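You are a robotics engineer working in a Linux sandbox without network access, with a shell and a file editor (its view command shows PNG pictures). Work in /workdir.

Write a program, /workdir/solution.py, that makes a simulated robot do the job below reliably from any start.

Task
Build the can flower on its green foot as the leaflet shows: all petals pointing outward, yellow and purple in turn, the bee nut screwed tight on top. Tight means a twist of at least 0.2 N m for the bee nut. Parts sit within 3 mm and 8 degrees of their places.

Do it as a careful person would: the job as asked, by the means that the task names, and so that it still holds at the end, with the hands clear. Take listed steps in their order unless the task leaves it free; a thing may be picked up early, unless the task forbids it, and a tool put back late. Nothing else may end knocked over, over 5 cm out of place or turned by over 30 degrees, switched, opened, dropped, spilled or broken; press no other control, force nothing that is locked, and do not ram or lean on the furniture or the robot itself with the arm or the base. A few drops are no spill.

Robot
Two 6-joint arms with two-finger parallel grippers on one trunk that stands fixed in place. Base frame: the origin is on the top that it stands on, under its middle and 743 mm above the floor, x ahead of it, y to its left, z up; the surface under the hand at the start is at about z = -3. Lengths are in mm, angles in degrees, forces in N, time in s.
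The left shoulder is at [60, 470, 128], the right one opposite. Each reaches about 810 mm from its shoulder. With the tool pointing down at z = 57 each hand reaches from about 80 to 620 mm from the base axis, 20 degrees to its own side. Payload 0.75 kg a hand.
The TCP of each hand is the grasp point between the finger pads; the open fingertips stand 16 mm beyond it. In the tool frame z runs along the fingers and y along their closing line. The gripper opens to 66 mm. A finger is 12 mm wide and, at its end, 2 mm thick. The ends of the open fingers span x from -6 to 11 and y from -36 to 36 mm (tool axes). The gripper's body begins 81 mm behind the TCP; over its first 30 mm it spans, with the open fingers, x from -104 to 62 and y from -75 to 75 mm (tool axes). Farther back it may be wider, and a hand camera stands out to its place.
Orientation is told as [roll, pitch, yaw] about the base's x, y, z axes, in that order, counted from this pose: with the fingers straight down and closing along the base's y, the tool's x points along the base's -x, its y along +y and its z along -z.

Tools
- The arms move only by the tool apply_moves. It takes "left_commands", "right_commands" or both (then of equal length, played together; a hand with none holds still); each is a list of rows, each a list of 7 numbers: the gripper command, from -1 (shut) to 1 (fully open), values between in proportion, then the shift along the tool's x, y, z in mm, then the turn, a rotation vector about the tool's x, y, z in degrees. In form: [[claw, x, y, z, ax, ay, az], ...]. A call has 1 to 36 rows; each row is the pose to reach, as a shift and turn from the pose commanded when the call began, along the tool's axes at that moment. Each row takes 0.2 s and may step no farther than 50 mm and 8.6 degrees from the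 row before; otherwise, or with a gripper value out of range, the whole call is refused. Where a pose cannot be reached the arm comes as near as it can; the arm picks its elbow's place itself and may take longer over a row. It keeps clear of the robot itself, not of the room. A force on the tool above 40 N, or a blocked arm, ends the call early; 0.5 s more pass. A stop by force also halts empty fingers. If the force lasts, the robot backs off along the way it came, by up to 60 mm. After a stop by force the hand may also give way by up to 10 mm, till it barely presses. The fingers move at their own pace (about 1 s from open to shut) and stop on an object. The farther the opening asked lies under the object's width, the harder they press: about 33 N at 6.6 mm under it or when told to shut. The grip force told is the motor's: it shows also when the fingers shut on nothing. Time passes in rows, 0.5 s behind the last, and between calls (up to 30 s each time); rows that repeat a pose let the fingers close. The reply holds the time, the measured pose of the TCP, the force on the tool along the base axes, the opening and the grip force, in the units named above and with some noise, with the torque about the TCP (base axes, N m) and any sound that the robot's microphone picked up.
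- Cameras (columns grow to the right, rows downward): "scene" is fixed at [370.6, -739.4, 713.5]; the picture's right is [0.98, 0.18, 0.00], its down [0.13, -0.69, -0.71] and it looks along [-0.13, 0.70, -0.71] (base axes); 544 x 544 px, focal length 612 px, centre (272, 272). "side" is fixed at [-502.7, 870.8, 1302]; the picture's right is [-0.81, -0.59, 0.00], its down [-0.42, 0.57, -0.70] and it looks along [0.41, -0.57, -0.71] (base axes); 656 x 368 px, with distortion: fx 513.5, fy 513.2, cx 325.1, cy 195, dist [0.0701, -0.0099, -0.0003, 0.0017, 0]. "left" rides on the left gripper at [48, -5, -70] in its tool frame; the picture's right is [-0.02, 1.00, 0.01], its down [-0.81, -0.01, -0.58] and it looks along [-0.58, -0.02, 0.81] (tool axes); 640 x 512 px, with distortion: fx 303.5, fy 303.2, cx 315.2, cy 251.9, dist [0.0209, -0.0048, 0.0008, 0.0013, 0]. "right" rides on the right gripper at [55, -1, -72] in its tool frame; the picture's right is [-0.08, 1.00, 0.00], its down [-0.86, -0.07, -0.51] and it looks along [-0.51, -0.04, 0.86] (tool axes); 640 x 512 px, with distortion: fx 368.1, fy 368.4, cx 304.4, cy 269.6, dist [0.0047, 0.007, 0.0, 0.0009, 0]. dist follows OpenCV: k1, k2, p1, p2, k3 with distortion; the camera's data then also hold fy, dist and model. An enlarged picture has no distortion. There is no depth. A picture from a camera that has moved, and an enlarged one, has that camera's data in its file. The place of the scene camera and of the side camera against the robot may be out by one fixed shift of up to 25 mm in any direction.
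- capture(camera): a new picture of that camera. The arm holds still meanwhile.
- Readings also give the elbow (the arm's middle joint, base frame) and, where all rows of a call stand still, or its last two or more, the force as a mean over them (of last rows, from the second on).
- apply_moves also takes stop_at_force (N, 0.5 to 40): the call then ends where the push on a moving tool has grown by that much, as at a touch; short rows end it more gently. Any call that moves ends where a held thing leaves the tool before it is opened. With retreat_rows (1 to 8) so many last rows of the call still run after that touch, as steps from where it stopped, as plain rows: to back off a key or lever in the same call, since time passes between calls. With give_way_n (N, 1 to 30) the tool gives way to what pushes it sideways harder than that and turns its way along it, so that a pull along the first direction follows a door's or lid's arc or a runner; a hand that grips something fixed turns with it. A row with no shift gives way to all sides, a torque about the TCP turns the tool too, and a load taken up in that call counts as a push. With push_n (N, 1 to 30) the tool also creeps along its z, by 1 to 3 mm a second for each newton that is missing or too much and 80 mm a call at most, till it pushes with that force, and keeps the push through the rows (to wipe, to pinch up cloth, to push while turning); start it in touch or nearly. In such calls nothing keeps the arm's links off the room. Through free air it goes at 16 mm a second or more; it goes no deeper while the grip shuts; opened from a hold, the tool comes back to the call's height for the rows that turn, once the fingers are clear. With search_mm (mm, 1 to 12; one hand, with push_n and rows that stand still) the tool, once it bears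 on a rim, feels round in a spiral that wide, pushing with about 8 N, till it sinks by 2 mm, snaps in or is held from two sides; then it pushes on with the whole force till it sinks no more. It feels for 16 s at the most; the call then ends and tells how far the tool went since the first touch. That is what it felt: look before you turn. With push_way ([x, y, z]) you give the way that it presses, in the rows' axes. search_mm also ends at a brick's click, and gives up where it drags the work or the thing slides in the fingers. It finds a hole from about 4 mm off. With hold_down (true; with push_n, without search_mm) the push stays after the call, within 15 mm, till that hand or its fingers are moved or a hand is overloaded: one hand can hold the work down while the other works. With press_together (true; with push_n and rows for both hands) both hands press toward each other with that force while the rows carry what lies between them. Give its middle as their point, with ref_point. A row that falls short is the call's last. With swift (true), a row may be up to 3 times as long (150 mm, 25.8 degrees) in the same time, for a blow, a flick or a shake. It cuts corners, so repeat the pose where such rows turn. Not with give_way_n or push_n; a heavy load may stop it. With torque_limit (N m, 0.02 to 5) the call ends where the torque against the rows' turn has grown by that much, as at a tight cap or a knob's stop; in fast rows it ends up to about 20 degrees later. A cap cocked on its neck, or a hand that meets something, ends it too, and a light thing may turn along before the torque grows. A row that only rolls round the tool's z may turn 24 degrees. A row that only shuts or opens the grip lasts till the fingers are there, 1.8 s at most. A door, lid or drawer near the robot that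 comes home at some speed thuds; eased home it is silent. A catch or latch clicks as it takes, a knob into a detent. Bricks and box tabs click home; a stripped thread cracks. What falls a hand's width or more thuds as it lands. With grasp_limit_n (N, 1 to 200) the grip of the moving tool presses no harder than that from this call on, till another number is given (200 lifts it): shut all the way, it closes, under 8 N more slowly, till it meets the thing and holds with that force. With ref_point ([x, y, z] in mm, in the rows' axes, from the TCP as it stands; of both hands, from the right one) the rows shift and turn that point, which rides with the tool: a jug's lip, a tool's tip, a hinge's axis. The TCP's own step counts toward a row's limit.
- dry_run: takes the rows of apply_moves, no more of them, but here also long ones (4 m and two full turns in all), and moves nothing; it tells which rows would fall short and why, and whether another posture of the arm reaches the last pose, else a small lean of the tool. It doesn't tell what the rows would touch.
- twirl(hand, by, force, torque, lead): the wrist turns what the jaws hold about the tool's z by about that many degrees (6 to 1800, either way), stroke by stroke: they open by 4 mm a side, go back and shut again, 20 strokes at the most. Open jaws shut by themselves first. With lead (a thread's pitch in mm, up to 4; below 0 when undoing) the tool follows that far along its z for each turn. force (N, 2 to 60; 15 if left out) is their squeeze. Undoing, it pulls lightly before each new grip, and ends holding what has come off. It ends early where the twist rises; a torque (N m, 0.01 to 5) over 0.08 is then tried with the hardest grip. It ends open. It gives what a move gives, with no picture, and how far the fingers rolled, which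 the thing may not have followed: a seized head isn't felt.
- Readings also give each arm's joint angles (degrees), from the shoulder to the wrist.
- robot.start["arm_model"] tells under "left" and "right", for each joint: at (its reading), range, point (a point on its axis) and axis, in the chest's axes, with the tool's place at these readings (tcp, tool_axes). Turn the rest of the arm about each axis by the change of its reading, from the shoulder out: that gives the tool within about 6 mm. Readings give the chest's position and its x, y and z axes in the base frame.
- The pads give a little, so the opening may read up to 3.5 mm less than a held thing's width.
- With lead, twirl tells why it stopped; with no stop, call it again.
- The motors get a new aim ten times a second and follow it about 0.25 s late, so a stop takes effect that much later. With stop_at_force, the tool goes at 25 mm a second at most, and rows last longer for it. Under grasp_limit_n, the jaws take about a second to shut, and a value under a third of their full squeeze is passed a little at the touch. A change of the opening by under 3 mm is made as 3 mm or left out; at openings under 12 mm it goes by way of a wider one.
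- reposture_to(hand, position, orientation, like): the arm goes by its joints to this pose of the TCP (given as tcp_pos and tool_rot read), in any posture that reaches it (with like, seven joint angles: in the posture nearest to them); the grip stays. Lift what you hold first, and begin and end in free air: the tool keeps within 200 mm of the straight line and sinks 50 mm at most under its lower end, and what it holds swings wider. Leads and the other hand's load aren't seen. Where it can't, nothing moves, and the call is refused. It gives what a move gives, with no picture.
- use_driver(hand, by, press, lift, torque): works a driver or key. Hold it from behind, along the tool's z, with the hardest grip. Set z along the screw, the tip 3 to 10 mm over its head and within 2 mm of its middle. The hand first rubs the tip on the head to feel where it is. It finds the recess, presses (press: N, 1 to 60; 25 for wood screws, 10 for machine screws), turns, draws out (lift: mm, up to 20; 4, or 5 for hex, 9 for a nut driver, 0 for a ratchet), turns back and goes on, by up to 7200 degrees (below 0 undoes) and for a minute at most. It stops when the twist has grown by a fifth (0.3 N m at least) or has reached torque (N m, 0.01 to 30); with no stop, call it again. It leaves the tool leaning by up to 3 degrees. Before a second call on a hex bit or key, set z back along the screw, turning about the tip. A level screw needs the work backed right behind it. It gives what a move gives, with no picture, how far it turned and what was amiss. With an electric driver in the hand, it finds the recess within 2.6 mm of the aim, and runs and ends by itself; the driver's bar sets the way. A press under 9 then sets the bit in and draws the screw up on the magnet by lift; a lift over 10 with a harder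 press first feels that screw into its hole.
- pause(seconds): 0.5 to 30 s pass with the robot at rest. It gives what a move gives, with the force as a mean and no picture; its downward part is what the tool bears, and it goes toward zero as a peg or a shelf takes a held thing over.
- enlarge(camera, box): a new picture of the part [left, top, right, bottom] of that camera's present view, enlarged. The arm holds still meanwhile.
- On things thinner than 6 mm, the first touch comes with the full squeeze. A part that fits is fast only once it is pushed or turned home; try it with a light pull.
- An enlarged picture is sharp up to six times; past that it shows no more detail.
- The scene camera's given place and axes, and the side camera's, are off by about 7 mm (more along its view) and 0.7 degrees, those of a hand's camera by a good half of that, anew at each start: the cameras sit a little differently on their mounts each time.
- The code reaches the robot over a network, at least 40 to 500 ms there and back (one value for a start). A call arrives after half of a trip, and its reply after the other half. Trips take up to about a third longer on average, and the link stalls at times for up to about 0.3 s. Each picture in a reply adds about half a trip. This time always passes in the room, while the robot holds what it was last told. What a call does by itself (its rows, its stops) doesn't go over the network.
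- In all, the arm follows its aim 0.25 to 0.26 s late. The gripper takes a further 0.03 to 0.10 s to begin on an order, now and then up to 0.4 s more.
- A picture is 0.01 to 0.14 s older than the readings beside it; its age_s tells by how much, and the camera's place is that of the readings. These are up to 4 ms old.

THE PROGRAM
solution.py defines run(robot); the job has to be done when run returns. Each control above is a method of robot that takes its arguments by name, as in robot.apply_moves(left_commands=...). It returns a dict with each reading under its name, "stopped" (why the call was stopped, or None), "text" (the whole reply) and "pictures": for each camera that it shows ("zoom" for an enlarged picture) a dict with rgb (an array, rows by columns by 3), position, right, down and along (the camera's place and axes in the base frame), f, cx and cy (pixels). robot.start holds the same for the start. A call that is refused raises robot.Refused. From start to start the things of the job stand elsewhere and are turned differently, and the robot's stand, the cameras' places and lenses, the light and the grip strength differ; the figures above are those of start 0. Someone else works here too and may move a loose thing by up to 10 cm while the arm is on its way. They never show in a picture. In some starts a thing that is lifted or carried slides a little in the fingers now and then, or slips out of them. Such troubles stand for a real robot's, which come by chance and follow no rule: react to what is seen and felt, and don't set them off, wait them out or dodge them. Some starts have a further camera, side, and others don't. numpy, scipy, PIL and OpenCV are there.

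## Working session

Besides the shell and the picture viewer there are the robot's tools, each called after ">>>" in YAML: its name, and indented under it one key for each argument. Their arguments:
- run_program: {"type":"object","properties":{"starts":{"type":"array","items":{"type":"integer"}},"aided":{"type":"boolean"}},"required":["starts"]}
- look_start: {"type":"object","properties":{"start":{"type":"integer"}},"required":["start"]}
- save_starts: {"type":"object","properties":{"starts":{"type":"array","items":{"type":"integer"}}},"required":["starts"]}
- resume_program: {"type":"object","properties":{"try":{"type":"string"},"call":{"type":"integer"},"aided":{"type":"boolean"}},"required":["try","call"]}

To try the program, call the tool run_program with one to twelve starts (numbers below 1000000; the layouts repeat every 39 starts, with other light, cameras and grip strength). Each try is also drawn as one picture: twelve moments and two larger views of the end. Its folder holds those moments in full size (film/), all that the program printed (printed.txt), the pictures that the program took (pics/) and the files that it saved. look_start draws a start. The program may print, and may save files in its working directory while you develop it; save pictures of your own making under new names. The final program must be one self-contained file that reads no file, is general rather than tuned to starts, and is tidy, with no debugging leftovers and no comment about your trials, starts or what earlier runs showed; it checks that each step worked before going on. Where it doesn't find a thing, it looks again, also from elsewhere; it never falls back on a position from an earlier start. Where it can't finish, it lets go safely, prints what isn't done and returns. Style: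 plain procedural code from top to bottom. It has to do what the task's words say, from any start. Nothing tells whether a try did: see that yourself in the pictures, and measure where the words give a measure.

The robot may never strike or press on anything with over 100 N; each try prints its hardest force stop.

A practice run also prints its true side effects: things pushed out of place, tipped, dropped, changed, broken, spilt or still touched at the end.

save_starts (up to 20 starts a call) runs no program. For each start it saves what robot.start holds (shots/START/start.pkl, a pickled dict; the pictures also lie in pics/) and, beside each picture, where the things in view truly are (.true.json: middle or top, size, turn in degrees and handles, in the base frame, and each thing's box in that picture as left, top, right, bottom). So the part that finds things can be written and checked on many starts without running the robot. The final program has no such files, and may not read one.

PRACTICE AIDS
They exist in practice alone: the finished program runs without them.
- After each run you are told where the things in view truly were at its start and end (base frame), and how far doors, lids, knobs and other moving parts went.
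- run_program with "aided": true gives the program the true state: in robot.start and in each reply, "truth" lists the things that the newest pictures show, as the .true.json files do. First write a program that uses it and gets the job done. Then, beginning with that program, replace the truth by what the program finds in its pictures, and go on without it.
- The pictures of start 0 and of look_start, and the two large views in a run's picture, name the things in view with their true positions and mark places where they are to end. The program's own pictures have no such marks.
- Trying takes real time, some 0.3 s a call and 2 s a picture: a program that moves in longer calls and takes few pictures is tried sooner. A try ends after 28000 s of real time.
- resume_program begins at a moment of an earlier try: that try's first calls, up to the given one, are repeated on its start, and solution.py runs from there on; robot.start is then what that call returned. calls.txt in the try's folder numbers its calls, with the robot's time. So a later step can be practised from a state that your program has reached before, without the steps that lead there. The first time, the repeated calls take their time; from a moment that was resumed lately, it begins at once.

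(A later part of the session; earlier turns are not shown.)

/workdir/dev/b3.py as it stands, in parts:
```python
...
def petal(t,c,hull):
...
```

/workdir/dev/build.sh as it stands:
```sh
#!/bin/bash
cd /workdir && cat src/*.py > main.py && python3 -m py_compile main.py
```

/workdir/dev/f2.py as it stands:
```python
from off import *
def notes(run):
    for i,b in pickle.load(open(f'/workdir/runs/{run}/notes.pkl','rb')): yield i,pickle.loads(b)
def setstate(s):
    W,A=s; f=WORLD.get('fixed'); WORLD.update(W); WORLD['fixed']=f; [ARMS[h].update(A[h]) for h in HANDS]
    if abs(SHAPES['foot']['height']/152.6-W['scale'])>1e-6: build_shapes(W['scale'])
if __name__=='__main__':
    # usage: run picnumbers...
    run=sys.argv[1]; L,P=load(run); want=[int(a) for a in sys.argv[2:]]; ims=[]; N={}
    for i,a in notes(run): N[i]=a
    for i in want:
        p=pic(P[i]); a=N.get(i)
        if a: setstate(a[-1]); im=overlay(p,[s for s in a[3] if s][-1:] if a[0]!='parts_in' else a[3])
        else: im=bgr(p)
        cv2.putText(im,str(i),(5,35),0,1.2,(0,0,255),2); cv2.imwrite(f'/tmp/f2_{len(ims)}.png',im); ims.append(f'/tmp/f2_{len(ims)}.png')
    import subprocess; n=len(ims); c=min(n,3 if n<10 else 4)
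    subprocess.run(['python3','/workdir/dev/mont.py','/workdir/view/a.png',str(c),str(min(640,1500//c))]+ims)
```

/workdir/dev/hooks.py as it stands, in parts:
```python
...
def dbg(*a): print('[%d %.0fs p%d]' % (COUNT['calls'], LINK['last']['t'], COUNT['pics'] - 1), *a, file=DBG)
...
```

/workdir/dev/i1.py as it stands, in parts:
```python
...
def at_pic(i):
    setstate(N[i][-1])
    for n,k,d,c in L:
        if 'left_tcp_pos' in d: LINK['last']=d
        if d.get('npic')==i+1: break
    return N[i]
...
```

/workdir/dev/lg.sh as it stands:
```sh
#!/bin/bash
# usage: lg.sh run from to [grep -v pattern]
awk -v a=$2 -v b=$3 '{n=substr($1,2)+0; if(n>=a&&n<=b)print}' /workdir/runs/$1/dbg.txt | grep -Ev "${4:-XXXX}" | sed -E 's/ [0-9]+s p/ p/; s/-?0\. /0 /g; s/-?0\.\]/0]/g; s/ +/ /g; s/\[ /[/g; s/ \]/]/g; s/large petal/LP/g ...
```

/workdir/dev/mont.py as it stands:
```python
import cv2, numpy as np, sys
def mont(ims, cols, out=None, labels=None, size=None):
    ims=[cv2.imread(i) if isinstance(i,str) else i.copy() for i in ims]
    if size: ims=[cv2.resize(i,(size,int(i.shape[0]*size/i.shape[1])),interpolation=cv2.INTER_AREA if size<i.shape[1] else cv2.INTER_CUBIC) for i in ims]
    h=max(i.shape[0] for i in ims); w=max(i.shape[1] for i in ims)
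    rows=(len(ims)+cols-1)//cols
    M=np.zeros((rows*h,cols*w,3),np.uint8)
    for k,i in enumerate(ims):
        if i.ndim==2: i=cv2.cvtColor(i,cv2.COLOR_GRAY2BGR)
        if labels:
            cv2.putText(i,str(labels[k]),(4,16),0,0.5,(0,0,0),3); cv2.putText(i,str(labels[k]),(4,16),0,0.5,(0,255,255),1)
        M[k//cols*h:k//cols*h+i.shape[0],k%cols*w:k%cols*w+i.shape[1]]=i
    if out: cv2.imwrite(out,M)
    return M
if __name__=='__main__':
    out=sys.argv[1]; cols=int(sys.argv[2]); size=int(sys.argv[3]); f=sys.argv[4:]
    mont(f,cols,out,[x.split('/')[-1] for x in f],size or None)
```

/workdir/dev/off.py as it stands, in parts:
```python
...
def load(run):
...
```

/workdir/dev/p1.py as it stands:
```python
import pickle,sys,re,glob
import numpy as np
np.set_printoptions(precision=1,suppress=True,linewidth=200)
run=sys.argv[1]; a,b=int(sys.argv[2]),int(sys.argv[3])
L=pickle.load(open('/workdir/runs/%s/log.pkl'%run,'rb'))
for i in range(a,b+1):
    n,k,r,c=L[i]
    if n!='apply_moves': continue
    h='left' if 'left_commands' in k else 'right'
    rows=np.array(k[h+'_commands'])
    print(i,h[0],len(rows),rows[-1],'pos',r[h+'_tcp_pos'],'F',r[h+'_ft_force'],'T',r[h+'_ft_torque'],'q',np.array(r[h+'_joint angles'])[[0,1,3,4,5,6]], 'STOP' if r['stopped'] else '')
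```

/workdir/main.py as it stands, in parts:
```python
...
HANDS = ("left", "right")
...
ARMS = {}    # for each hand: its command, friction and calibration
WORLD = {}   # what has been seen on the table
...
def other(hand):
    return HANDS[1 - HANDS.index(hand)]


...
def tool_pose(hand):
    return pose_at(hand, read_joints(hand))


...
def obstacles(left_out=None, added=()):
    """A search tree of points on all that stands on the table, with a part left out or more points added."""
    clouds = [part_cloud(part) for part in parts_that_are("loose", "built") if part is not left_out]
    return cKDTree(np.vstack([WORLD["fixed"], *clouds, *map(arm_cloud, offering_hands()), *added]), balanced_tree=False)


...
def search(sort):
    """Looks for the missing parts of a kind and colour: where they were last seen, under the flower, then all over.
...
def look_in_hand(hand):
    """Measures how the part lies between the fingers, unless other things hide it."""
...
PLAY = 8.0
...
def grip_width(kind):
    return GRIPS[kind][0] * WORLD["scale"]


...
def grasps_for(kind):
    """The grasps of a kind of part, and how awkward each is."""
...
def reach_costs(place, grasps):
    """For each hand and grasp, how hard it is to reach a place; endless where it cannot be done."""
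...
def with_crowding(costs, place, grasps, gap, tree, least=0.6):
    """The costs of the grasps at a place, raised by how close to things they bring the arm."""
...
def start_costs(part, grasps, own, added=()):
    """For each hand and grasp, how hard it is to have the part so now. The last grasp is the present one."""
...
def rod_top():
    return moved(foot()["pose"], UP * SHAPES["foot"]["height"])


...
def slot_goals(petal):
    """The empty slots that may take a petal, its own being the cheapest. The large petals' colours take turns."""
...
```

```bash
cd /workdir && python3 - <<'EOF'
import pickle
L=pickle.load(open('/workdir/runs/048_start15/log.pkl','rb'))
print(L[1099][2]['text']); print(L[1099][1]); print(L[1098][2]['text']); print(L[1098][1])
EOF
for r in 33 34 30 35 22 37; do echo == $r; grep STOPPED runs/048_start$r/dbg.txt | cut -c1-130; done; python3 dev/p1.py 048_start33 1000 1007; python3 dev/p1.py 048_start34 984 992
```

```text
t: 1558.5
left_tcp_pos: [290.7, 502.3, 296.0]
left_tool_rot: [0.1, -8.7, 8.2]
left_ft_force: [1.5, 0.1, 3.0]
left_ft_torque: [-0.11, 0.07, -0.04]
left_finger_gap: 32.5
left_gripper_force: 0.1
left_joint angles: [-7.8, -28.0, 0.0, 104.0, -0.2, 95.4, 0.3]
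left_elbow: [-26.9, 458.0, 421.1]
right_tcp_pos: [359.0, -42.4, 160.2]
right_tool_rot: [1.6, -1.3, 159.2]
right_ft_force: [-6.4, -8.5, -0.3]
right_ft_torque: [0.37, -0.22, 0.03]
right_finger_gap: 16.9
right_gripper_force: 23.7
right_joint angles: [54.7, 37.4, 0.0, 46.9, 0.8, 97.5, -104.5]
right_elbow: [193.0, -283.1, 330.0]
right joints allow a turn about the tool's z of: [280.0, -70.0]
chest position: [0.1, -0.0, 128.0]
chest axes: [[1.0, 0.0, 0.0], [0.0, 1.0, 0.0], [0.0, 0.0, 1.0]]
stops so far: 3, the hardest at 40 N
stopped in row 2 (right hand): the force on the tool passed its limit at 40 N (the readings are from after the stop); the commanded pose is now the measured one
{'right_commands': [[-1.0, -0.13229409237487744, 1.1546265015242057, 3.302090241382359, -0.6424007266165372, -0.30675652364443484, 0.1746255886756216], [-1.0, 0.0409504833568235, 0.6534214974259811, 6.6296988670495125, -0.8449393188806302, -0.3649987867527875, 0.06171701315630556]], 'swift': True}
t: 1556.9
left_tcp_pos: [290.7, 502.3, 296.0]
left_tool_rot: [0.1, -8.7, 8.2]
left_ft_force: [0.9, 0.0, 1.6]
left_ft_torque: [-0.09, 0.07, -0.04]
left_finger_gap: 32.5
left_gripper_force: 0.0
left_joint angles: [-7.8, -28.0, 0.0, 104.0, -0.2, 95.4, 0.3]
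left_elbow: [-26.9, 458.0, 421.1]
right_tcp_pos: [358.8, -43.0, 160.4]
right_tool_rot: [1.7, -1.3, 159.2]
right_ft_force: [3.7, 6.1, 12.5]
right_ft_torque: [-0.6, 0.28, 0.05]
right_finger_gap: 16.9
right_gripper_force: 24.3
right_joint angles: [54.7, 37.3, 0.0, 47.1, 0.8, 97.5, -104.5]
right_elbow: [191.8, -282.8, 329.9]
right joints allow a turn about the tool's z of: [280.0, -70.0]
chest position: [0.1, -0.0, 128.0]
chest axes: [[1.0, 0.0, 0.0001], [0.0, 1.0, 0.0], [-0.0001, 0.0, 1.0]]
stops so far: 2, the hardest at 40 N
{'right_commands': [[-1.0, 0.33162272666697845, 0.8736160936533963, 14.989779756839738, -1.868022039802555, -0.5147852653184778, 0.04769560283908781], [-1.0, 0.3027222073998814, 1.0654007100999365, 18.31315148472794, -2.2447396481262794, -0.6230060958366104, 0.051806936248292065]], 'swift': True}
== 33
[1004 1174s p344] STOPPED apply_moves stopped in row 2 (right hand): the force on the tool passed its limit at 48 N (the readings 
== 34
[989 1133s p350] STOPPED apply_moves stopped in row 2 (right hand): the force on the tool passed its limit at 42 N (the readings a
== 30
[1151 1354s p474] STOPPED apply_moves stopped in row 2 (right hand): the force on the tool passed its limit at 40 N (the readings 
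== 35
== 22
== 37
[887 1133s p328] STOPPED apply_moves stopped in row 2 (left hand): the force on the tool passed its limit at 40 N (the readings ar
1000 r 2 [-1.  -2.6  1.  19.  -0.9 -2.3  0. ] pos [298.8, -14.3, 158.8] F [0.5, 0.8, 11.7] T [-0.13, 0.04, -0.02] q [  63.2   32.6   55.5   -2.2   91.1 -157.3] 
1001 r 2 [-1.  -0.3  0.1  6.5 -0.3 -0.6 -0. ] pos [298.8, -14.3, 158.7] F [0.4, 0.6, 17.0] T [0.2, -0.05, 0.02] q [  63.2   32.3   56.1   -2.2   90.5 -157.3] 
1002 r 2 [-1.  -1.6  0.5  6.5 -0.4 -1.  -0. ] pos [298.7, -14.3, 158.6] F [-3.3, -5.0, 18.9] T [0.39, -0.04, 0.01] q [  63.2   32.4   55.9   -2.1   90.7 -157.3] 
1003 r 2 [-1.  -0.8  0.5  6.5 -0.5 -0.7 -0. ] pos [298.5, -14.4, 158.8] F [1.0, 0.0, 25.3] T [-0.16, -0.02, 0.04] q [  63.4   32.4   56.    -2.6   90.7 -157.4] 
1004 r 2 [-1.  -0.8  0.5  6.5 -0.2 -0.9  0.2] pos [298.6, -14.5, 158.6] F [0.6, 1.0, 3.9] T [0.09, 0.24, 0.05] q [  63.2   32.3   56.    -2.1   90.6 -157.6] STOP
1005 r 2 [  0.1   0.7  -0.2 -12.2   0.7   1.4   0. ] pos [298.8, -14.0, 161.9] F [5.2, 9.8, 0.5] T [-0.12, 0.01, -0.03] q [  63.2   32.    56.    -2.2   90.4 -157.6] 
1006 r 6 [  0.1   2.3   0.2 -32.5  -0.1  -0.1   0.4] pos [298.6, -14.6, 205.4] F [-8.0, -15.4, -6.2] T [0.3, -0.05, 0.01] q [  63.2   32.1   47.5   -2.2   97.7 -157.6] 
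1007 r 3 [ 0.1 -1.  -0.6 25.4 -1.  -0.9 -0.2] pos [298.7, -13.4, 183.1] F [1.6, 3.6, 5.2] T [-0.16, 0.25, 0.04] q [  63.5   32.4   51.3   -2.8   94.6 -157.2] 
984 r 2 [-1.  -2.4  0.1 16.7 -0.6 -2.3 -0. ] pos [247.7, -47.1, 165.2] F [-3.1, -6.8, 8.4] T [0.51, 0.02, 0.04] q [  67.3   22.2   71.4   -2.9   87.8 -165.3] 
985 r 2 [-1.  -0.2 -0.2  5.7 -0.2 -0.6 -0. ] pos [247.8, -47.2, 165.2] F [-0.9, -3.0, 16.4] T [0.56, 0.01, 0.0] q [  67.3   22.2   71.4   -3.    87.9 -165.3] 
986 r 2 [-1.  -1.  -0.   5.7 -0.2 -0.8 -0. ] pos [247.8, -47.2, 165.2] F [1.7, 3.9, 26.8] T [-0.17, 0.11, -0.03] q [  67.3   22.    71.6   -3.    87.6 -165.4] 
987 r 2 [-1.   0.8 -1.2 -2.4  0.3  0.2  6.2] pos [247.6, -47.1, 165.2] F [-1.8, -6.0, 16.9] T [-0.14, 0.02, 0.35] q [  67.3   22.    71.6   -2.9   87.6 -161.4] 
988 r 2 [-1.   0.1 -0.4 -0.1 -0.   0.   6. ] pos [247.4, -46.6, 165.2] F [-3.4, -9.2, 18.7] T [0.34, -0.08, 0.3] q [  67.3   22.2   71.4   -2.8   87.8 -154.9] 
989 r 2 [-1.   0.8 -0.6 -0.1  0.1  0.2  6. ] pos [247.2, -46.0, 165.2] F [-1.8, -4.1, -0.8] T [0.44, 0.23, -0.06] q [  67.4   22.1   71.5   -2.8   87.6 -149.5] STOP
990 r 2 [  0.1   0.6   0.3 -10.3   0.7   1.3   0. ] pos [247.6, -46.2, 165.9] F [1.6, 5.3, -1.8] T [-0.28, 0.06, 0.01] q [  67.5   22.1   71.5   -3.1   87.7 -150.2] 
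991 r 6 [  0.1   1.7   1.3 -31.3  -0.6  -0.3  -0.5] pos [248.8, -46.0, 209.3] F [-4.5, -12.1, -4.6] T [0.19, -0.2, 0.03] q [  67.5   21.2   64.5   -3.4   94.1 -151. ] 
992 r 3 [  0.1  -3.2  -5.2  33.2  -0.2  -2.5 -14.9] pos [246.6, -44.4, 178.2] F [0.3, 0.5, 3.9] T [-0.23, 0.18, -0.03] q [  67.5   23.    67.5   -2.7   91.6 -165.1] 
```

```bash
cd /workdir && grep -n "MOVE bee" runs/048_start31/dbg.txt | head -3; dev/lg.sh 048_start31 900 1400 'settle|dip' | awk '/MOVE bee/{f=1} f' | cut -c1-140 | head -80
```

```text
421:[906 1342s p358] MOVE bee brass loose [ 223. -189.   -4.] tilt 0 7.0 r az 0 lean -0 steps 2 
427:[916 1361s p360] MOVE bee brass held [ 223. -190.   -3.] tilt 0 7.0 r az 0 lean 0 steps 2 
432:[923 1372s p361] MOVE bee brass loose [209. -40.  -4.] tilt 0 0.0 l az 0 lean -0 steps 1 
[906 p358] MOVE bee brass loose [223. -189. -4.] tilt 0 7.0 r az 0 lean -0 steps 2 
[909 p359] look_at bee T [0.85/1.00] [-0.7 -0.8 1.2] [0 0 0]
[916 p360] in_hand T [0.75/0.60, 0.77/0.60] gap 23.1 [-0.7 -0.3 0.4] [0.4 -0.6 0]
[916 p360] MOVE bee brass held [223. -190 -3.] tilt 0 7.0 r az 0 lean 0 steps 2 
[918 p361] in_hand T [0.83/0.58, 0.85/0.61] gap 23.1 [0 0 0] [-0.1 0.2 0]
[923 p361] MOVE bee brass loose [209. -40 -4.] tilt 0 0.0 l az 0 lean -0 steps 1 
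[926 p362] look_at bee T [None, 0.83/1.00, 0.77/1.00, 0.56/1.00] [-1.4 -4. 1.4] [0.3 0 0]
[934 p363] in_hand T [0.66/0.60, 0.71/0.66, 0.75/0.58] gap 23.0 [0.2 0.2 -0.4] [0.3 -0.7 0]
[934 p363] MOVE bee brass held [208. -44. -3.] tilt 0 0.0 l az -0 lean 1 steps 1 
[935 p363] STOPPED apply_moves stopped in row 5 (left hand): the held thing left the tool; the commanded pose is now the measured one
[935 p363] STEP-SETBACK stopped in row 5 (left hand): the held thing left the tool; the commanded pose is now the measured one
[937 p363] NOTE_SLIP left the bee has slipped out of the fingers calls 2
[937 p363] STEP-SETBACK the bee has slipped out of the fingers
[949 p372] parts_in [269. -26. 4.] 22 [(bee, brass, 0.66)] 0.0
[963 p383] parts_in [270 -24. 4.] 20 [(bee, brass, 0.76)] 0.0
[967 p387] SEARCH (bee, brass) None calls 30
[967 p387] MOVE bee brass loose [268. -24. -2.] tilt 0 7.7 r az 45 lean -25 steps 2 
[969 p388] look_at bee T [0.85/1.00] [1.1 0.6 -2.1] [0 0 0]
[979 p389] in_hand T [0.73/0.70, 0.75/0.69, 0.85/0.67] gap 23.2 [-0.6 -0.4 0.2] [0.6 -1.6 -0.3]
[979 p389] MOVE bee brass held [269. -23. -5.] tilt 0 7.0 r az 45 lean -23 steps 2 
[981 p390] in_hand T [0.80/0.69, 0.84/0.69] gap 23.2 [0.3 0 -1.] [0.1 -1. 0]
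[986 p390] MOVE bee brass loose [210 1. -4.] tilt 0 0.0 l az -150 lean -0 steps 1 
[989 p391] look_at bee T [0.81/1.00] [-0.5 -2.7 1.4] [0.1 0 0]
[996 p392] in_hand T [0.69/0.62, 0.70/0.61, 0.78/0.57] gap 23.0 [-0.5 0.1 0.8] [0.6 -1.1 0]
[996 p392] MOVE bee brass held [210 -2. -3.] tilt 0 0.0 l az -150 lean 1 steps 1 
[997 p392] STOPPED apply_moves stopped in row 6 (left hand): the held thing left the tool; the commanded pose is now the measured one
[997 p392] STEP-SETBACK stopped in row 6 (left hand): the held thing left the tool; the commanded pose is now the measured one
[999 p392] NOTE_SLIP left the bee has slipped out of the fingers calls 2
[999 p392] STEP-SETBACK the bee has slipped out of the fingers
[1037 p421] parts_in [402. -72. 4.] 27 [(bee, brass, 0.70)] 0.2
[1043 p427] SEARCH (bee, brass) None calls 44
[1043 p427] STEP-SETBACK there is no way to get a bee to its place
[1043 p427] MOVE bee brass loose [397. -71. 3.] tilt 90 12.9 r az -90 lean 35 steps 2 
[1046 p428] look_at bee T [None, None, 0.86/0.47, 0.59/1.00] [-72.9 81. -2.] [89. -9.7 1.6]
[1046 p428] STEP-SETBACK there is no way to get a bee to its place
[1046 p428] STEP-SETBACK there is no way to get a bee to its place
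[1048 p428] END [bee] 1 [0.0]
```

```bash
cd /workdir && cat src/60_survey.py | sed -n 1,150p; cat dev/i1.py dev/v.py dev/k3.py
```

```text
# ---------------------------------------------------------------- looking over the table, and calibrating

SURVEY = np.array([[75, -40, 130, -5, 35, -160], [65, 10, 65, -30, 80, -150], [60, -15, 95, -25, 110, -85],
                   [45, 30, 35, 25, 105, 130], [30, -10, 105, 10, 40, 120], [-25, -40, 120, 35, 115, 45],
                   [20, -5, 90, -40, 95, -65], [15, -40, 120, -30, 65, -155]], float)
SURVEYS = [[(hand, np.clip(joints + change, LOWEST, HIGHEST)) for hand, joints in itertools.product(HANDS, SURVEY)]
           for change in (0, [12, -4, 0, 0, 0, 40], [-12, -4, 0, 0, 0, -40])]
PATCH_AREAS = {"foot": (2500, 11000), "bead": (130, 650), "leaves": (200, 2300), "large disc": (2200, 7500),
               "small disc": (1600, 5500), "large petal": (35, 2600), "small petal": (35, 1800),
               "dome": (250, 1000), "bee": (50, 1000)}


def same_part(a, b, reach):
    if (a["kind"], a["colour"]) != (b["kind"], b["colour"]) or norm(middle_of(a) - middle_of(b)) > reach:
        return False
    return norm(six_of(inv(a["pose"]) @ twisted_like(b["kind"], b["pose"], a["pose"]))[3:]) < 22


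def twisted_like(kind, pose, model):
    """Of the poses that look the same as this one, the one that is turned most like the model."""
    relative, period = pose[:3, :3].T @ model[:3, :3], SHAPES[kind]["period"]
    twist = np.degrees(np.arctan2(relative[1, 0] - relative[0, 1], relative[0, 0] + relative[1, 1]))
    return pose @ turn("z", twist - wrap(twist, period) if period else twist)


def leeway(hand):
    """How far off, in mm, this hand's camera may still place a thing."""
    views = {sighting["joints"].round().tobytes() for sighting in WORLD["sightings"] if sighting["hand"] == hand}
    return (50, 40, 22, 12)[min(len(views), 3)]


def refind(picture, part):
    """Looks for a known part at or near its place."""
    kind, colour, rest = part["kind"], part["colour"], shift(z=-WORLD["table"]) @ part["pose"]
    twists = (0,) if not SHAPES[kind]["period"] else (0, -5, 5)
    poses = likely_poses(picture, kind, colour_mask(picture, colour), middle_of(part),
                         [turn("z", twist) @ rest for twist in twists], 1)
    sighting = best_fit(picture, kind, colour, poses + [part["pose"]], part)
    return sighting if sighting and same_part(part, sighting, max(15, leeway(picture["hand"]))) else None


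def recognise(picture, kind, colour, patch, thorough, part=None, level=0.0):
    """The sighting of a part that makes this patch and lies at this height over the table, if there is one."""
    place = on_level(picture, outline_of(patch), level + 10).mean(0)
    rests = shift(z=level) @ ways_to_lie(kind, thorough)
    poses = likely_poses(picture, kind, patch, place, rests, 8 if thorough else 4)
    doubt, least = leeway(picture["hand"]), 0.4 if WORLD["surveyed"] else 0.55
    sighting = best_fit(picture, kind, colour, poses, part, slack=(doubt * 0.7, 10.0))
    return sighting if sighting and sighting["shown"] > least and abs(lowest_point(sighting) - level - 5) < doubt else None


def lowest_point(part):
    return moved(part["pose"], SHAPES[part["kind"]]["hull"])[:, 2].min() - WORLD["table"]


def parts_in(picture, outline, thorough=False):
    """Sightings of the parts within an outline on the table."""
    region, place = covered(picture, [outline]), outline.mean(0)
    per_mm = picture["focal"] / moved(inv(camera_of(picture)), place)[2]
    known = parts_that_are("loose", "built")
    found = [refind(picture, part) for part in known
             if part["state"] == "loose" and norm((middle_of(part) - place)[:2]) < spread(outline) + 10]
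    found = [sighting for sighting in found if sighting]
    for kind, colour in wanted() if WORLD["surveyed"] else KIT:
        free = ~grown(parts_mask(picture, found + known * WORLD["surveyed"]), 5)
        if kind == "spacer":
            places = patches(region & free, 250 * per_mm ** 2)[:1] if not found else []
        else:
            least, most = np.array(PATCH_AREAS[kind]) * per_mm ** 2
            places = [patch for patch in patches(~grown(~grown(colour_mask(picture, colour), 3), 3) & free, least)
                      if patch.sum() < most and region[patch].mean() > 0.4][:2]
        for patch in places:
            sighting = recognise(picture, kind, colour, patch, False)
            sighting = sighting or thorough and recognise(picture, kind, colour, patch, True)
            if sighting and all(norm(middle_of(sighting) - middle_of(earlier)) > 8 for earlier in found):
                found.append(sighting)
    return found


def wanted():
    """The kinds and colours of which parts are still missing."""
    have = [(part["kind"], part["colour"]) for part in WORLD["parts"] if part["state"] != "lost"]
    return [sort for sort, count in KIT.items() if have.count(sort) < count]


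def sighted_pose(sighting, scale=None):
    local = sighting["local"]
    return camera_of(sighting) @ frame(local[:3, :3], local[:3, 3] * (scale or WORLD["scale"]) / sighting["scale"])


def group_sightings():
    """Makes a part of each group of sightings that agree."""
    WORLD["parts"] = []
    for sighting in sorted(WORLD["sightings"], key=lambda sighting: -sighting["score"]):
        sighting["pose"] = sighted_pose(sighting)
        near = [part for part in WORLD["parts"] if same_part(
            part, sighting, 8 + max(leeway(sighting["hand"]), leeway(part["sightings"][0]["hand"])))]
        if near:
            min(near, key=lambda part: norm(middle_of(part) - middle_of(sighting)))["sightings"].append(sighting)
        else:
            WORLD["parts"].append(new_part(sighting))


def new_part(sighting):
    return dict(kind=sighting["kind"], colour=sighting["colour"], pose=sighting["pose"], state="loose",
                sightings=[sighting], failed=[], setbacks=0, removals=0, slot=None, effort=0.0, rise=0.0, twist=0.0, checked=0)


def resting_errors(kind, pose, table):
    """How far a part that stands upright is from standing level on the table, in units of what is usual."""
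    rest = SHAPES[kind]["rests"]["on its tab" if kind == "small petal" else "upright"]
    if angle_between(pose[2, :3], rest[2, :3]) > 12:
        return np.zeros(3)
    usual = [1.0, 1.5, 0.5] if "petal" in kind else [0.1, 0.1, 0.2]
    return np.r_[np.degrees(pose[2, :2] - rest[2, :2]), pose[2, 3] - rest[2, 3] - table] / usual


def sighting_weights(sighting):
    local, radius = sighting["local"], SHAPES[sighting["kind"]]["radius"]
    ray = local[:3, 3] @ local[:3, :3] * (0.001 + 0.06 / radius)
    floor = np.diag([0.2, 0.2, 0.2, 0.2, 0.2, 0.15 if SHAPES[sighting["kind"]]["period"] else 1000]) ** 2
    floor[:3, :3] += np.outer(ray, ray)
    return np.linalg.cholesky(inv(sighting["doubt"] + floor)).T


def fingertip_shape():
    """The edges round the tips of the open fingers, in the tool frame."""
    edges = []
    for side in (-1, 1):
        rim = FINGERTIP + [0, side * FULL_GAP / 2, 0] + np.array(
            [[-7.5, 0.56 * side, -8], [-5.1, 0, 0], [5.1, 0, 0], [8.05, 0.56 * side, -8]])
        edges += [edge_samples(np.linspace(a, b, 12)[2:-2], unit(b - a), UP, -UP, True) for a, b in zip(rim, rim[1:])]
    return dict(edges=np.vstack(edges), planes=[], middle=FINGERTIP, radius=35.0)


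def sight_fingers(picture):
    """Finds how a camera sits on its hand from where it sees the open fingertips."""
    arm = ARMS[picture["hand"]]
    for depth in (-8, 0, 8):
        sighting = dict(pose=camera_of(picture) @ shift(z=depth) @ inv(arm["told_mount"]))
        for reach in (9, 1):
            sighting = fit_pose(picture, "fingertips", sighting["pose"], reach=reach, slack=(6.0, 0.01))
        if sighting["score"] > max(arm["finger_score"], 0.7):
            arm.update(finger_score=sighting["score"], sighted_mount=inv(sighting["local"]))


def apply_calibration(values):
    for hand, (offsets, slip) in zip(HANDS, values[:24].reshape(2, 2, 6)):
        ARMS[hand].update(offsets=offsets, mount=nudge(slip) @ ARMS[hand]["sighted_mount"])
    WORLD["table"] = values[24]
from f2 import *
run=sys.argv[1]; L,P=load(run); N=dict(notes(run))
W,A=pickle.load(open(sorted(glob.glob(f'/workdir/runs/{run}/state_*.pkl'))[0],'rb')); WORLD.update(W)
def at_pic(i):
    setstate(N[i][-1])
    for n,k,d,c in L:
        if 'left_tcp_pos' in d: LINK['last']=d
        if d.get('npic')==i+1: break
    return N[i]
def desc(m):
    if not m: return 'NONE'
    g=m['grasp']; return '%.1f %s az %.0f lean %.0f steps %d'%(m['cost'],m['hand'][0],wrap(bearing(g[:3,1])-90),np.degrees(np.arctan2(g[2,0],-g[2,2])),m['steps'])
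if __name__=='__main__':
  for i in map(int,sys.argv[2:]):
    a=at_pic(i); part=WORLD['parts'][a[2]]; hand=a[1]; ARMS[hand]['load']=part
    print(moved(part['grasp'],FINGERTIP), part['grasp'][:3,2], part['pose'][:3,3], foot()['pose'][:3,3])
    tree=obstacles(part); g=part['grasp'][None]
    for pl in goals_for(part):
        print(pl['slot'],reach_costs(pl,g).ravel(),[ (joints_for(hand,t[0]).round(), ease(hand,t,grip_width(part['kind'])+PLAY,tree).round(2)) for t in tool_ways(pl,g)])
    t=time.time(); print(desc(plan(part,goals_for(part))),time.time()-t, np.array(free_spots(part,tree)))
from f2 import *
import subprocess
ims=[]
for arg in sys.argv[1:]:
    if 'start' in arg:
        run=arg; L,P=load(run); N=dict(notes(run)); continue
    i=int(arg); p=pic(P[i]); a=N.get(i)
    if a: setstate(a[-1]); im=overlay(p,sorted([s for s in a[3] if s],key=lambda s:s['score'])[-1:] if a[0]!='parts_in' else a[3])
    else: im=bgr(p)
    f=f'/tmp/{run.split("start")[1]}_{i}.png'; cv2.imwrite(f,im); ims.append(f)
n=len(ims); c=min(n,3 if n<7 else 4)
subprocess.run(['python3','/workdir/dev/mont.py','/workdir/view/a.png',str(c),str(min(640,1400//c))]+ims)
from i1 import *
import main
for i in map(int,sys.argv[2:]):
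    a=at_pic(i); hand=a[1]; part=WORLD['parts'][a[2]]; p=pic(P[i]); main.zoom_on=lambda *a: p; t=time.time()
    if a[0]=='in_hand':
        ARMS[hand]['load']=part; b=part['grasp']; r=look_in_hand(hand); print(i,r,six_of(inv(b)@part['grasp']),time.time()-t)
    else:
        b=part['pose']; r=look_at(hand,part); print(i,r,part['pose'][:3,2:].T,time.time()-t)
```

```bash
cd /workdir && cat dev/n4.py; python3 - <<'EOF'
import pickle,glob,re
import numpy as np
np.set_printoptions(precision=0,suppress=True,linewidth=200)
for f in sorted(glob.glob('/workdir/runs/0[34]*/dbg.txt')):
    T=open(f).read().split('\n'); last=None; out=[]
    for l in T:
        if 'MOVE' in l: last=l
        if 'STOPPED' in l and 'left the tool' in l:
            n=int(l[1:].split()[0]); out.append((n,re.search(r'row (\d+)',l).group(1),' '.join(last.split()[4:7])))
    slid=sum('has slid in' in l for l in T)
    if out or slid: print(f.split('/')[3],out,'slid',slid)
EOF
```

```text
from off import *
import re
for d in sorted(glob.glob('/workdir/runs/03[6-9]_*')+glob.glob('/workdir/runs/04[178]_*')):
    T=open(d+'/dbg.txt').read()
    if 'held thing left' not in T: continue
    L=pickle.load(open(d+'/log.pkl','rb'))
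    for m in re.finditer(r'\[(\d+) \d+s p\d+\] STOPPED apply_moves stopped in row (\d+) \((\w+) hand\): the held',T):
        c,row,h=int(m[1]),int(m[2]),m[3]; mv=re.findall(r'MOVE (.*?) (?:held|loose).*(az.*) steps',T[:m.start()])[-1]
        R=np.array(L[c][1][h+'_commands']); st=np.diff(np.vstack([np.zeros(3),R[:,1:4]]),axis=0)
        print(d[14:],mv,'row',row,'of',len(R),'steps',norm(st,axis=1)[max(0,row-5):row].round(),'gap',L[c-1][2].get(h+'_finger_gap') or L[c-2][2].get(h+'_finger_gap'),'F',L[c-1][2].get(h+'_gripper_force') or L[c-2][2].get(h+'_gripper_force'),'z',L[c][2][h+'_tcp_pos'][2])
033_start22 [(86, '3', 'bee brass held')] slid 0
036_start0 [] slid 1
037_start0 [] slid 1
037_start2 [] slid 1
037_start7 [] slid 2
038_start10 [] slid 2
038_start12 [(501, '4', 'large petal yellow')] slid 1
038_start7 [(732, '3', 'small petal teal'), (1035, '5', 'bee brass loose')] slid 1
038_start9 [] slid 1
039_start12 [] slid 2
039_start13 [(624, '16', 'small petal teal'), (668, '5', 'small petal teal'), (758, '21', 'small petal teal')] slid 2
039_start15 [] slid 1
039_start16 [] slid 1
039_start18 [] slid 1
039_start20 [] slid 1
039_start21 [(316, '11', 'large petal purple'), (676, '5', 'small petal teal')] slid 3
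041_start15 [(883, '8', 'bee brass held')] slid 0
041_start22 [] slid 1
041_start27 [] slid 1
047_start36 [] slid 1
048_start15 [] slid 1
048_start30 [] slid 1
048_start31 [(396, '11', 'large petal purple'), (935, '5', 'bee brass held'), (997, '6', 'bee brass held')] slid 2
048_start35 [] slid 1
```

```bash
cd /workdir/dev && export OMP_NUM_THREADS=1 && ./build.sh >/dev/null; python3 v.py 048_start31 420 421 428
```

```text
(no output)
```

View /workdir/view/a.png

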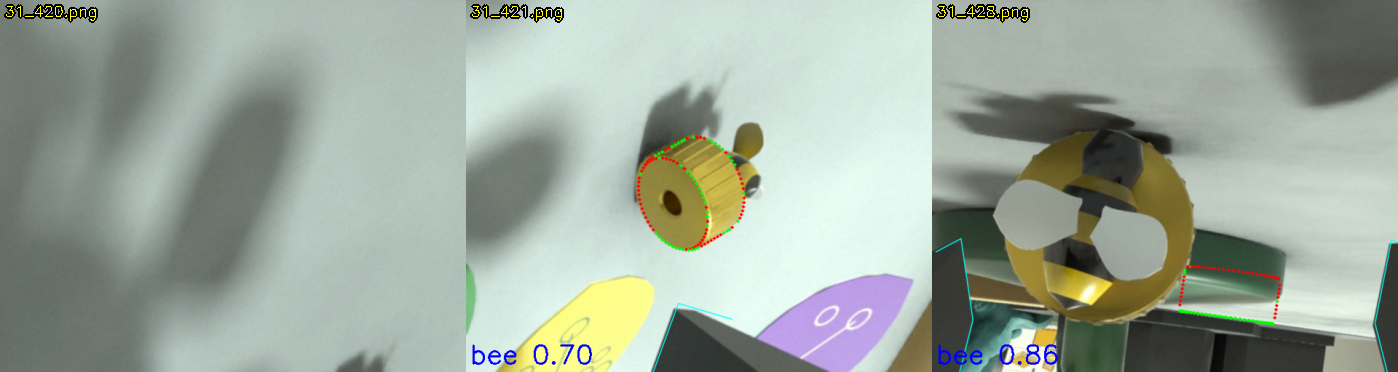

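```bash
cd /workdir && dev/lg.sh 048_start15 425 480 'settle|dip' | cut -c1-130; echo; dev/lg.sh 048_start22 395 425 'settle|dip' | cut -c1-130
```

```text
[429 p224] in_hand T [0.81/0.85, 0.81/0.85] gap 6.4 [-0.1 -0.1 0] [-0.7 -0.1 0.4]
[429 p224] MOVE LP purple held [128. -164. 8.] tilt 174 2.0 l az -89 lean 126 steps 1 [150 110 78.]
[431 p225] in_hand T [0.75/0.85, 0.74/0.85, 0.81/0.85] gap 6.4 [0.3 0 -0.9] [45.9 1.8 32.4]
[433 p226] look_at LP False [None, None] [0 0 0] [0 0 0]
[435 p227] look_at LP False [None, None] [0 0 0] [0 0 0]
[437 p228] look_at LP False [None, None] [0 0 0] [0 0 0]
[439 p228] STEP-SETBACK the LP cannot be handed over there
[439 p228] MOVE LP purple held [149. 110 78.] tilt 67 2.1 l az -145 lean 124 steps 1 [150 -110 78.]
[443 p229] in_hand T [0.76/0.84, 0.79/0.85] gap 6.4 [0.1 0 -0.4] [-0.5 0.1 -0.3]
[445 p230] look_at LP False [None, None] [0 0 0] [0 0 0]
[447 p231] look_at LP False [None, None] [0 0 0] [0 0 0]
[449 p232] look_at LP False [None, None] [0 0 0] [0 0 0]
[451 p232] STEP-SETBACK the LP cannot be handed over there
[451 p232] MOVE LP purple held [149. -111. 78.] tilt 68 3.2 l az -145 lean 124 steps 1 [260 220 78.]
[454 p233] in_hand T [0.80/0.84, 0.79/0.84] gap 6.4 [-0.1 0 0.3] [0.4 -0.1 0.3]
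[456 p234] look_at LP False [None, None] [0 0 0] [0 0 0]
[458 p235] look_at LP False [None, None] [0 0 0] [0 0 0]
[460 p236] look_at LP False [None, None] [0 0 0] [0 0 0]
[462 p236] STEP-SETBACK the LP cannot be handed over there
[462 p236] MOVE LP purple held [259. 218. 78.] tilt 68 3.8 l az -145 lean 124 steps 1 [150 0 78.]
[465 p237] in_hand T [0.80/0.84, 0.79/0.84] gap 6.4 [-0.1 0 0.1] [0.6 -0.1 0.3]
[467 p238] look_at LP False [None, None] [0 0 0] [0 0 0]
[469 p239] look_at LP False [None, None] [0 0 0] [0 0 0]
[471 p240] look_at LP False [None, None] [0 0 0] [0 0 0]
[473 p240] STEP-SETBACK the LP cannot be handed over there
[476 p241] in_hand T [0.76/0.85, 0.78/0.84] gap 6.4 [-0.1 0 0.3] [1.6 -0.2 0.8]

[395 p202] look_at LP T [0.85/1.00] [0 -0.2 -0.9] [0.8 -0.2 -1.4]
[402 p203] in_hand T [0.70/0.85, 0.71/0.84, 0.72/0.80] gap 0.0 [0.3 -0.1 -1.2] [-0.7 1. 0.2]
[402 p203] MOVE LP purple held [322. -270 5.] tilt 89 2.0 r az 87 lean -123 steps 1 [150 -110 80]
[404 p204] in_hand T [0.72/0.86, 0.71/0.86, 0.75/0.79] gap 0.0 [0 0 0] [-0.1 1. 0.2]
[406 p204] STEP-SETBACK the LP cannot be handed over there
[406 p204] MOVE LP purple held [149. -112. 78.] tilt 68 2.0 r az 86 lean -124 steps 1 [150 -110 80]
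[409 p205] in_hand T [0.73/0.86, 0.73/0.86, 0.75/0.85] gap 0.0 [0 0 0] [0 -0.3 0]
[411 p205] STEP-SETBACK the LP cannot be handed over there
[411 p205] MOVE LP purple held [149. -111. 79.] tilt 68 2.0 r az 86 lean -123 steps 1 [260 -110 80]
[414 p206] in_hand T [0.72/0.84, 0.60/0.84, 0.70/0.80] gap 0.0 [0.1 0 -0.1] [0 -0.4 -0.1]
[416 p206] STEP-SETBACK the LP cannot be handed over there
[416 p206] MOVE LP purple held [262. -109. 78.] tilt 68 2.0 r az 87 lean -123 steps 1 [370 -110 80]
[419 p207] in_hand T [0.66/0.84, 0.66/0.84, 0.74/0.80] gap 0.0 [-0.3 0 1.8] [4.6 -1.2 -0.6]
[421 p208] look_at LP T [0.86/0.90] [-1.5 0.4 0.6] [2.6 -2.8 1.5]
[423 p209] look_at LP T [0.83/0.91] [1.2 0 -0.7] [-0.6 -0.9 0]
```

```bash
cd /workdir/dev && export OMP_NUM_THREADS=1 && python3 v.py 048_start15 224 225 226 229 230 231
```

```text
(no output)
```

View /workdir/view/a.png

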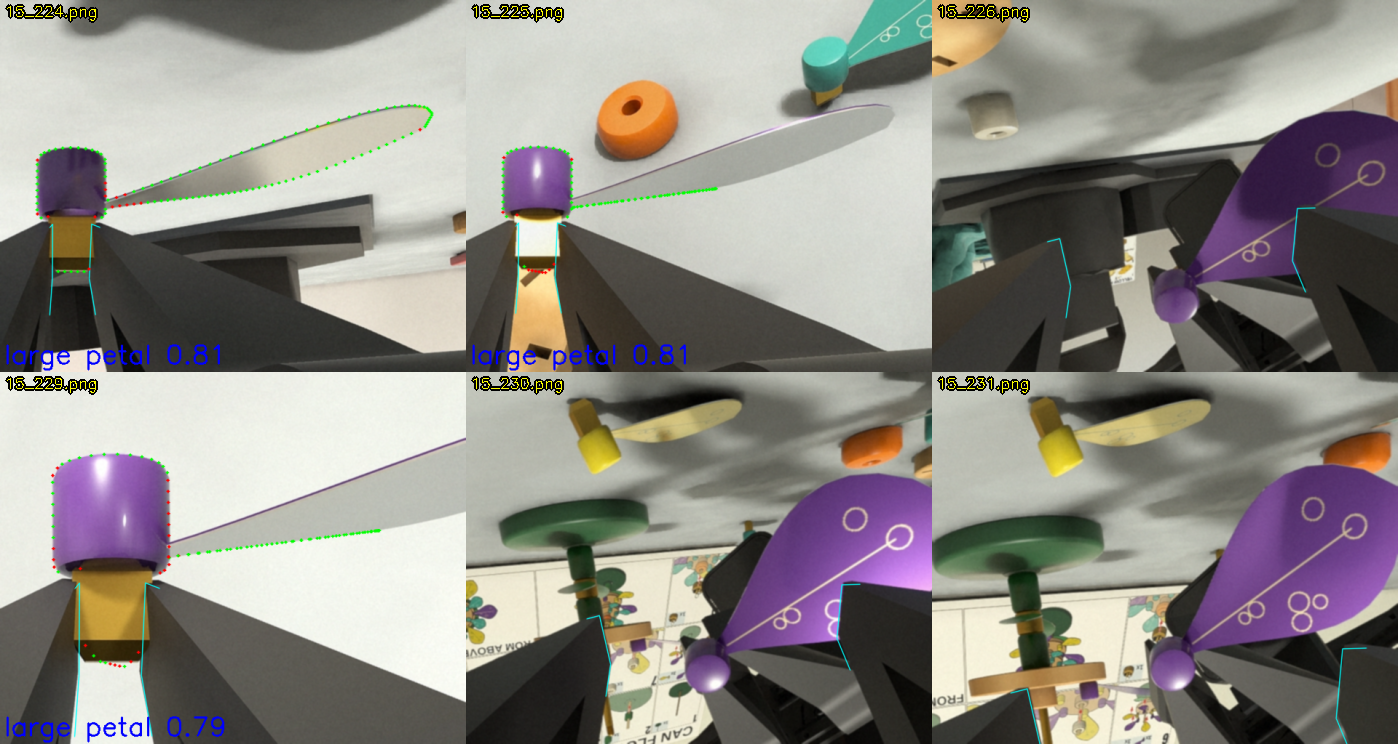

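```bash
cd /workdir && cat src/30_space.py
```

```text
# ---------------------------------------------------------------- free space

FINGERTIP = np.array([3.6, 0.0, 16.5])
PARKED = np.array([-8.0, -28.0, 104.0, 0.0, 95.0, 0.0])


def finger_section(back):
    """Half the width, the inner face's setback and the thickness of a finger, this far behind its tip."""
    return min(5.1 + 0.35 * back, 29), 0.07 * back, min(2 + 0.42 * back, 24)


def hand_balls(hand, gap):
    """Balls (x, y, z, radius) that fill the hand, in its tool frame."""
    balls = []
    for back, side in itertools.product((1.2, 4, 7.5, 12.5, 19.5, 28.5, 40, 56, 76), (-1, 1)):
        half, setback, thickness = finger_section(back)
        for x in np.linspace(-1, 1, 3) * (half - thickness / 2):
            balls.append([FINGERTIP[0] + x, side * (gap / 2 + setback + thickness / 2), FINGERTIP[2] - back,
                          thickness / 2 + 0.03 * back])
    balls += [[x, y, -93, 21] for x in (-16, 12) for y in np.linspace(-62, 62, 6)]
    balls += [[*ARMS[hand]["mount"][:3, 3] - [0, 0, 9], 19], [35, 0, -102, 22], [-90, 0, -117, 44], [-52, 0, -120, 30]]
    return np.array(balls + [[-8, 0, z, 42] for z in (-128, -165, -200)])


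def load_balls(kind, grasp):
    """Balls on a part that is held with this grasp, in the tool frame."""
    skin = SHAPES[kind]["skin"][:, :3]
    _, sparse = np.unique(np.round(skin / 9), axis=0, return_index=True)
    return np.c_[moved(inv(grasp), skin[sparse]), np.full(len(sparse), 5.0)]


def arm_balls(hand, poses, gap, extra=None):
    """The middles (pose, ball, 3) and the radii of the balls that fill the hand and the forearm."""
    balls = hand_balls(hand, gap) if extra is None else np.vstack([hand_balls(hand, gap), extra])
    middles = np.einsum("kij,nj->kni", poses[:, :3, :3], balls[:, :3]) + poses[:, None, :3, 3]
    joints = inverse(hand, poses) * ARMS[hand]["signs"]
    elbow = Rotation.from_euler("ZY", joints[:, :2], degrees=True).apply(UPPER_ARM) + ARMS[hand]["shoulder"]
    wrist = poses[:, :3, 3] - HAND_LENGTH * poses[:, :3, 2]
    forearm = wrist[:, None] + np.linspace(0.2, 1, 5)[:, None] * (elbow - wrist)[:, None]
    return np.hstack([middles, forearm]), np.r_[balls[:, 3], np.full(5, 42.0)]


def robot_cloud():
    """Points on the robot's post, and as near to the bases of its arms as it lets a hand come."""
    rings = [circle(55 if z < 95 else 28, z, 32) for z in range(5, 600, 12)]
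    for hand in HANDS:
        under = ARMS[hand]["shoulder"] * [1, 1, 0]
        rings += [circle(80 if z < 60 else 100 if z < 130 else 62, z, 44) + under for z in range(5, 175, 12)]
    return np.vstack(rings)


def arm_cloud(hand):
    """Points on a hand and its forearm, as they stand."""
    middles, radii = arm_balls(hand, tool_pose(hand)[None], finger_gap(hand))
    globe = np.vstack([circle(np.sqrt(1 - z * z), z, 10) for z in np.linspace(-0.9, 0.9, 6)])
    return (middles[0, :, None] + radii[:, None, None] * globe).reshape(-1, 3)


def offering_hands():
    """The hand, if any, that holds a part up for the other one to take."""
    return [hand for hand in HANDS if ARMS[hand]["load"] and ARMS[hand]["load"]["state"] == "loose"]


def part_cloud(part):
    return moved(part["pose"], SHAPES[part["kind"]]["skin"][:, :3])


def parts_that_are(*states, kind=None):
    return [part for part in WORLD["parts"] if part["state"] in states and kind in (None, part["kind"])]


def obstacles(left_out=None, added=()):
    """A search tree of points on all that stands on the table, with a part left out or more points added."""
    clouds = [part_cloud(part) for part in parts_that_are("loose", "built") if part is not left_out]
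    return cKDTree(np.vstack([WORLD["fixed"], *clouds, *map(arm_cloud, offering_hands()), *added]), balanced_tree=False)


def ball_room(middles, radii, tree, far):
    """How far each ball is from the table and the obstacles, counted no farther than far."""
    room = np.minimum(middles[..., 2] - WORLD["table"] - radii, far)
    for group in (radii < 8, (radii >= 8) & (radii < 25), radii >= 25):
        distances = tree.query(middles[:, group], distance_upper_bound=radii[group].max() + far)[0]
        room[:, group] = np.minimum(room[:, group], distances - radii[group])
    return room


def clearances(hand, poses, tree):
    """For each tool pose, the least distance from the arm and its load to the table and the obstacles."""
    load = ARMS[hand]["load"]
    extra = load_balls(load["kind"], load["grasp"]) if load else None
    return ball_room(*arm_balls(hand, np.asarray(poses), coming_gap(hand), extra), tree, 24.0).min(1)


def ease(hand, poses, gap, tree):
    """For each tool pose, the room that the arm has, as a share of what it needs for close work."""
    middles, radii = arm_balls(hand, np.asarray(poses), gap)
    return (ball_room(middles, radii, tree, 12.0) / np.minimum(1.2 + 0.35 * radii, 6)).min(1)


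def route_room(hand, stops, tree):
    """How much more room a route has than it needs; it needs less near its ends."""
    path = [stops[0]]
    for a, b in zip(stops, stops[1:]):
        path += list(np.linspace(a, b, 2 + int(np.abs((b - a) * [1, 1, 1, 0.5, 0.5, 0.3]).max() / 1.8))[1:])
    poses = np.array([pose_at(hand, joints) for joints in path])
    room = clearances(hand, poses, tree)
    needs = [min(room[end], 8) - 3 + 0.15 * norm(poses[:, :3, 3] - poses[end, :3, 3], axis=1) for end in (0, -1)]
    return (room - np.minimum(np.minimum(*needs), 18)).min()


def raised(joints, rise, fold=0):
    return np.clip(joints + [0, -rise - fold, fold, 0, 0, 0], LOWEST, HIGHEST) if rise or fold else joints


def bent_route(hand, route, tree):
    """Shifts the stops of a route by trial till it has room."""
    dice, route, room = np.random.default_rng(0), np.array(route), route_room(hand, route, tree)
    for _ in range(300):
        shifts = dice.normal(size=route.shape) * [1, 0.7, 1, 2, 2, 4] * dice.choice([0, 3, 12], (len(route), 1))
        trial = np.vstack([route[0], np.clip(route + shifts, LOWEST, HIGHEST)[1:-1], route[-1]])
        room, route = max((room, route), (route_room(hand, trial, tree), trial), key=lambda pair: pair[0])
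        if room >= -1:
            break
    if room < -8:
        raise Setback("there is no free way")
    return route


def travel(hand, goal, rest=2):
    """Swings the arm to these joint readings, over or round what is in the way."""
    if goal is not PARKED and not offering_hands() and np.abs(read_joints(other(hand)) - PARKED)[:3].max() > 8:
        travel(other(hand), PARKED, rest=0)
    start, tree = read_joints(hand), obstacles(added=[arm_cloud(other(hand))])
    if goal is not PARKED and (joint_room(goal) < -3 or clearances(hand, [pose_at(hand, goal)], tree)[0] < -5):
        raise Setback("the arm has no room there")
    routes = [[start, goal]] + [[start, raised((start + goal) / 2, rise), goal] for rise in (4, 9, 15)]
    backed = [[joints_for(hand, pose_at(hand, end) @ shift(z=-back)) for end in (start, goal)] for back in (35, 80)]
    routes += [[start, first, raised((first + last) / 2, rise), last, goal] for first, last in backed for rise in (0, 9)
               if joint_room(np.array([first, last])).min() > 0 and np.abs([first - start, last - goal]).max() < 40]
    rises = sorted(itertools.product((0, 6, 13, 22), (0, 6, 13, 22), (0, 25)), key=sum)[1:]
    routes += [[start, raised(start, up, fold), raised(goal, down, fold), goal] for up, down, fold in rises]
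    routes += [[start, raised(start, up), raised(start, 24, 25), raised(goal, 24, 25), raised(goal, down), goal]
               for up, down in itertools.product((8, 20), repeat=2)]
    route = next((route for route in routes if route_room(hand, route, tree) >= 0), None)
    if route is None:
        route = bent_route(hand, max(routes[4:], key=lambda route: route_room(hand, route, tree)), tree)
    path = [joints for a, b in zip(route, route[1:]) if a is not b for joints in swing_path(hand, a, b)]
    follow(hand, path, rest, swift=True)
```

```bash
cd /workdir/dev && export OMP_NUM_THREADS=1 && cat > p2.py <<'EOF'
from i1 import *
import main
for i in map(int,sys.argv[2:]):
    a=at_pic(i); hand=a[1]; petal=WORLD['parts'][a[2]]; p=pic(P[i]); main.zoom_on=lambda *a: p
    ARMS[hand]['load']=petal; look_in_hand(hand); taker=other(hand)
    petal.update(state='loose',pose=tool_pose(hand)@inv(petal['grasp']))
    g,own=grasps_for(petal['kind']); k=HANDS.index(taker)
    place=dict(pose=petal['pose'],rises=(0.,16.),cost=0.)
    rc=reach_costs(place,g)[k]; sc=start_costs(petal,g,own)[k]
    tree=obstacles(petal); gap=grip_width(petal['kind'])+PLAY
    pl=np.min([with_crowding(reach_costs(goal,g),goal,g,gap,tree) for goal in slot_goals(petal)],0)[k]
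    petal['state']='held'; tree=obstacles(petal)
    pl0=np.min([with_crowding(reach_costs(goal,g),goal,g,gap,tree) for goal in slot_goals(petal)],0)[k]
    f=lambda x:np.isfinite(x).sum()
    print(i,'reach',f(rc),'start',f(sc),'plant',f(pl),'plant w/o holder',f(pl0),'both',f(sc+pl),f(sc+pl0), rod_top())
EOF
python3 p2.py 048_start22 204 205 206 207
```

```text
204 reach 204 start 0 plant 175 plant w/o holder 177 both 0 0 [344.4   82.09 147.24]
205 reach 200 start 0 plant 175 plant w/o holder 177 both 0 0 [344.4   82.09 147.24]
206 reach 185 start 0 plant 166 plant w/o holder 177 both 0 0 [344.4   82.09 147.24]
207 reach 189 start 58 plant 177 plant w/o holder 177 both 12 12 [344.4   82.09 147.24]
```

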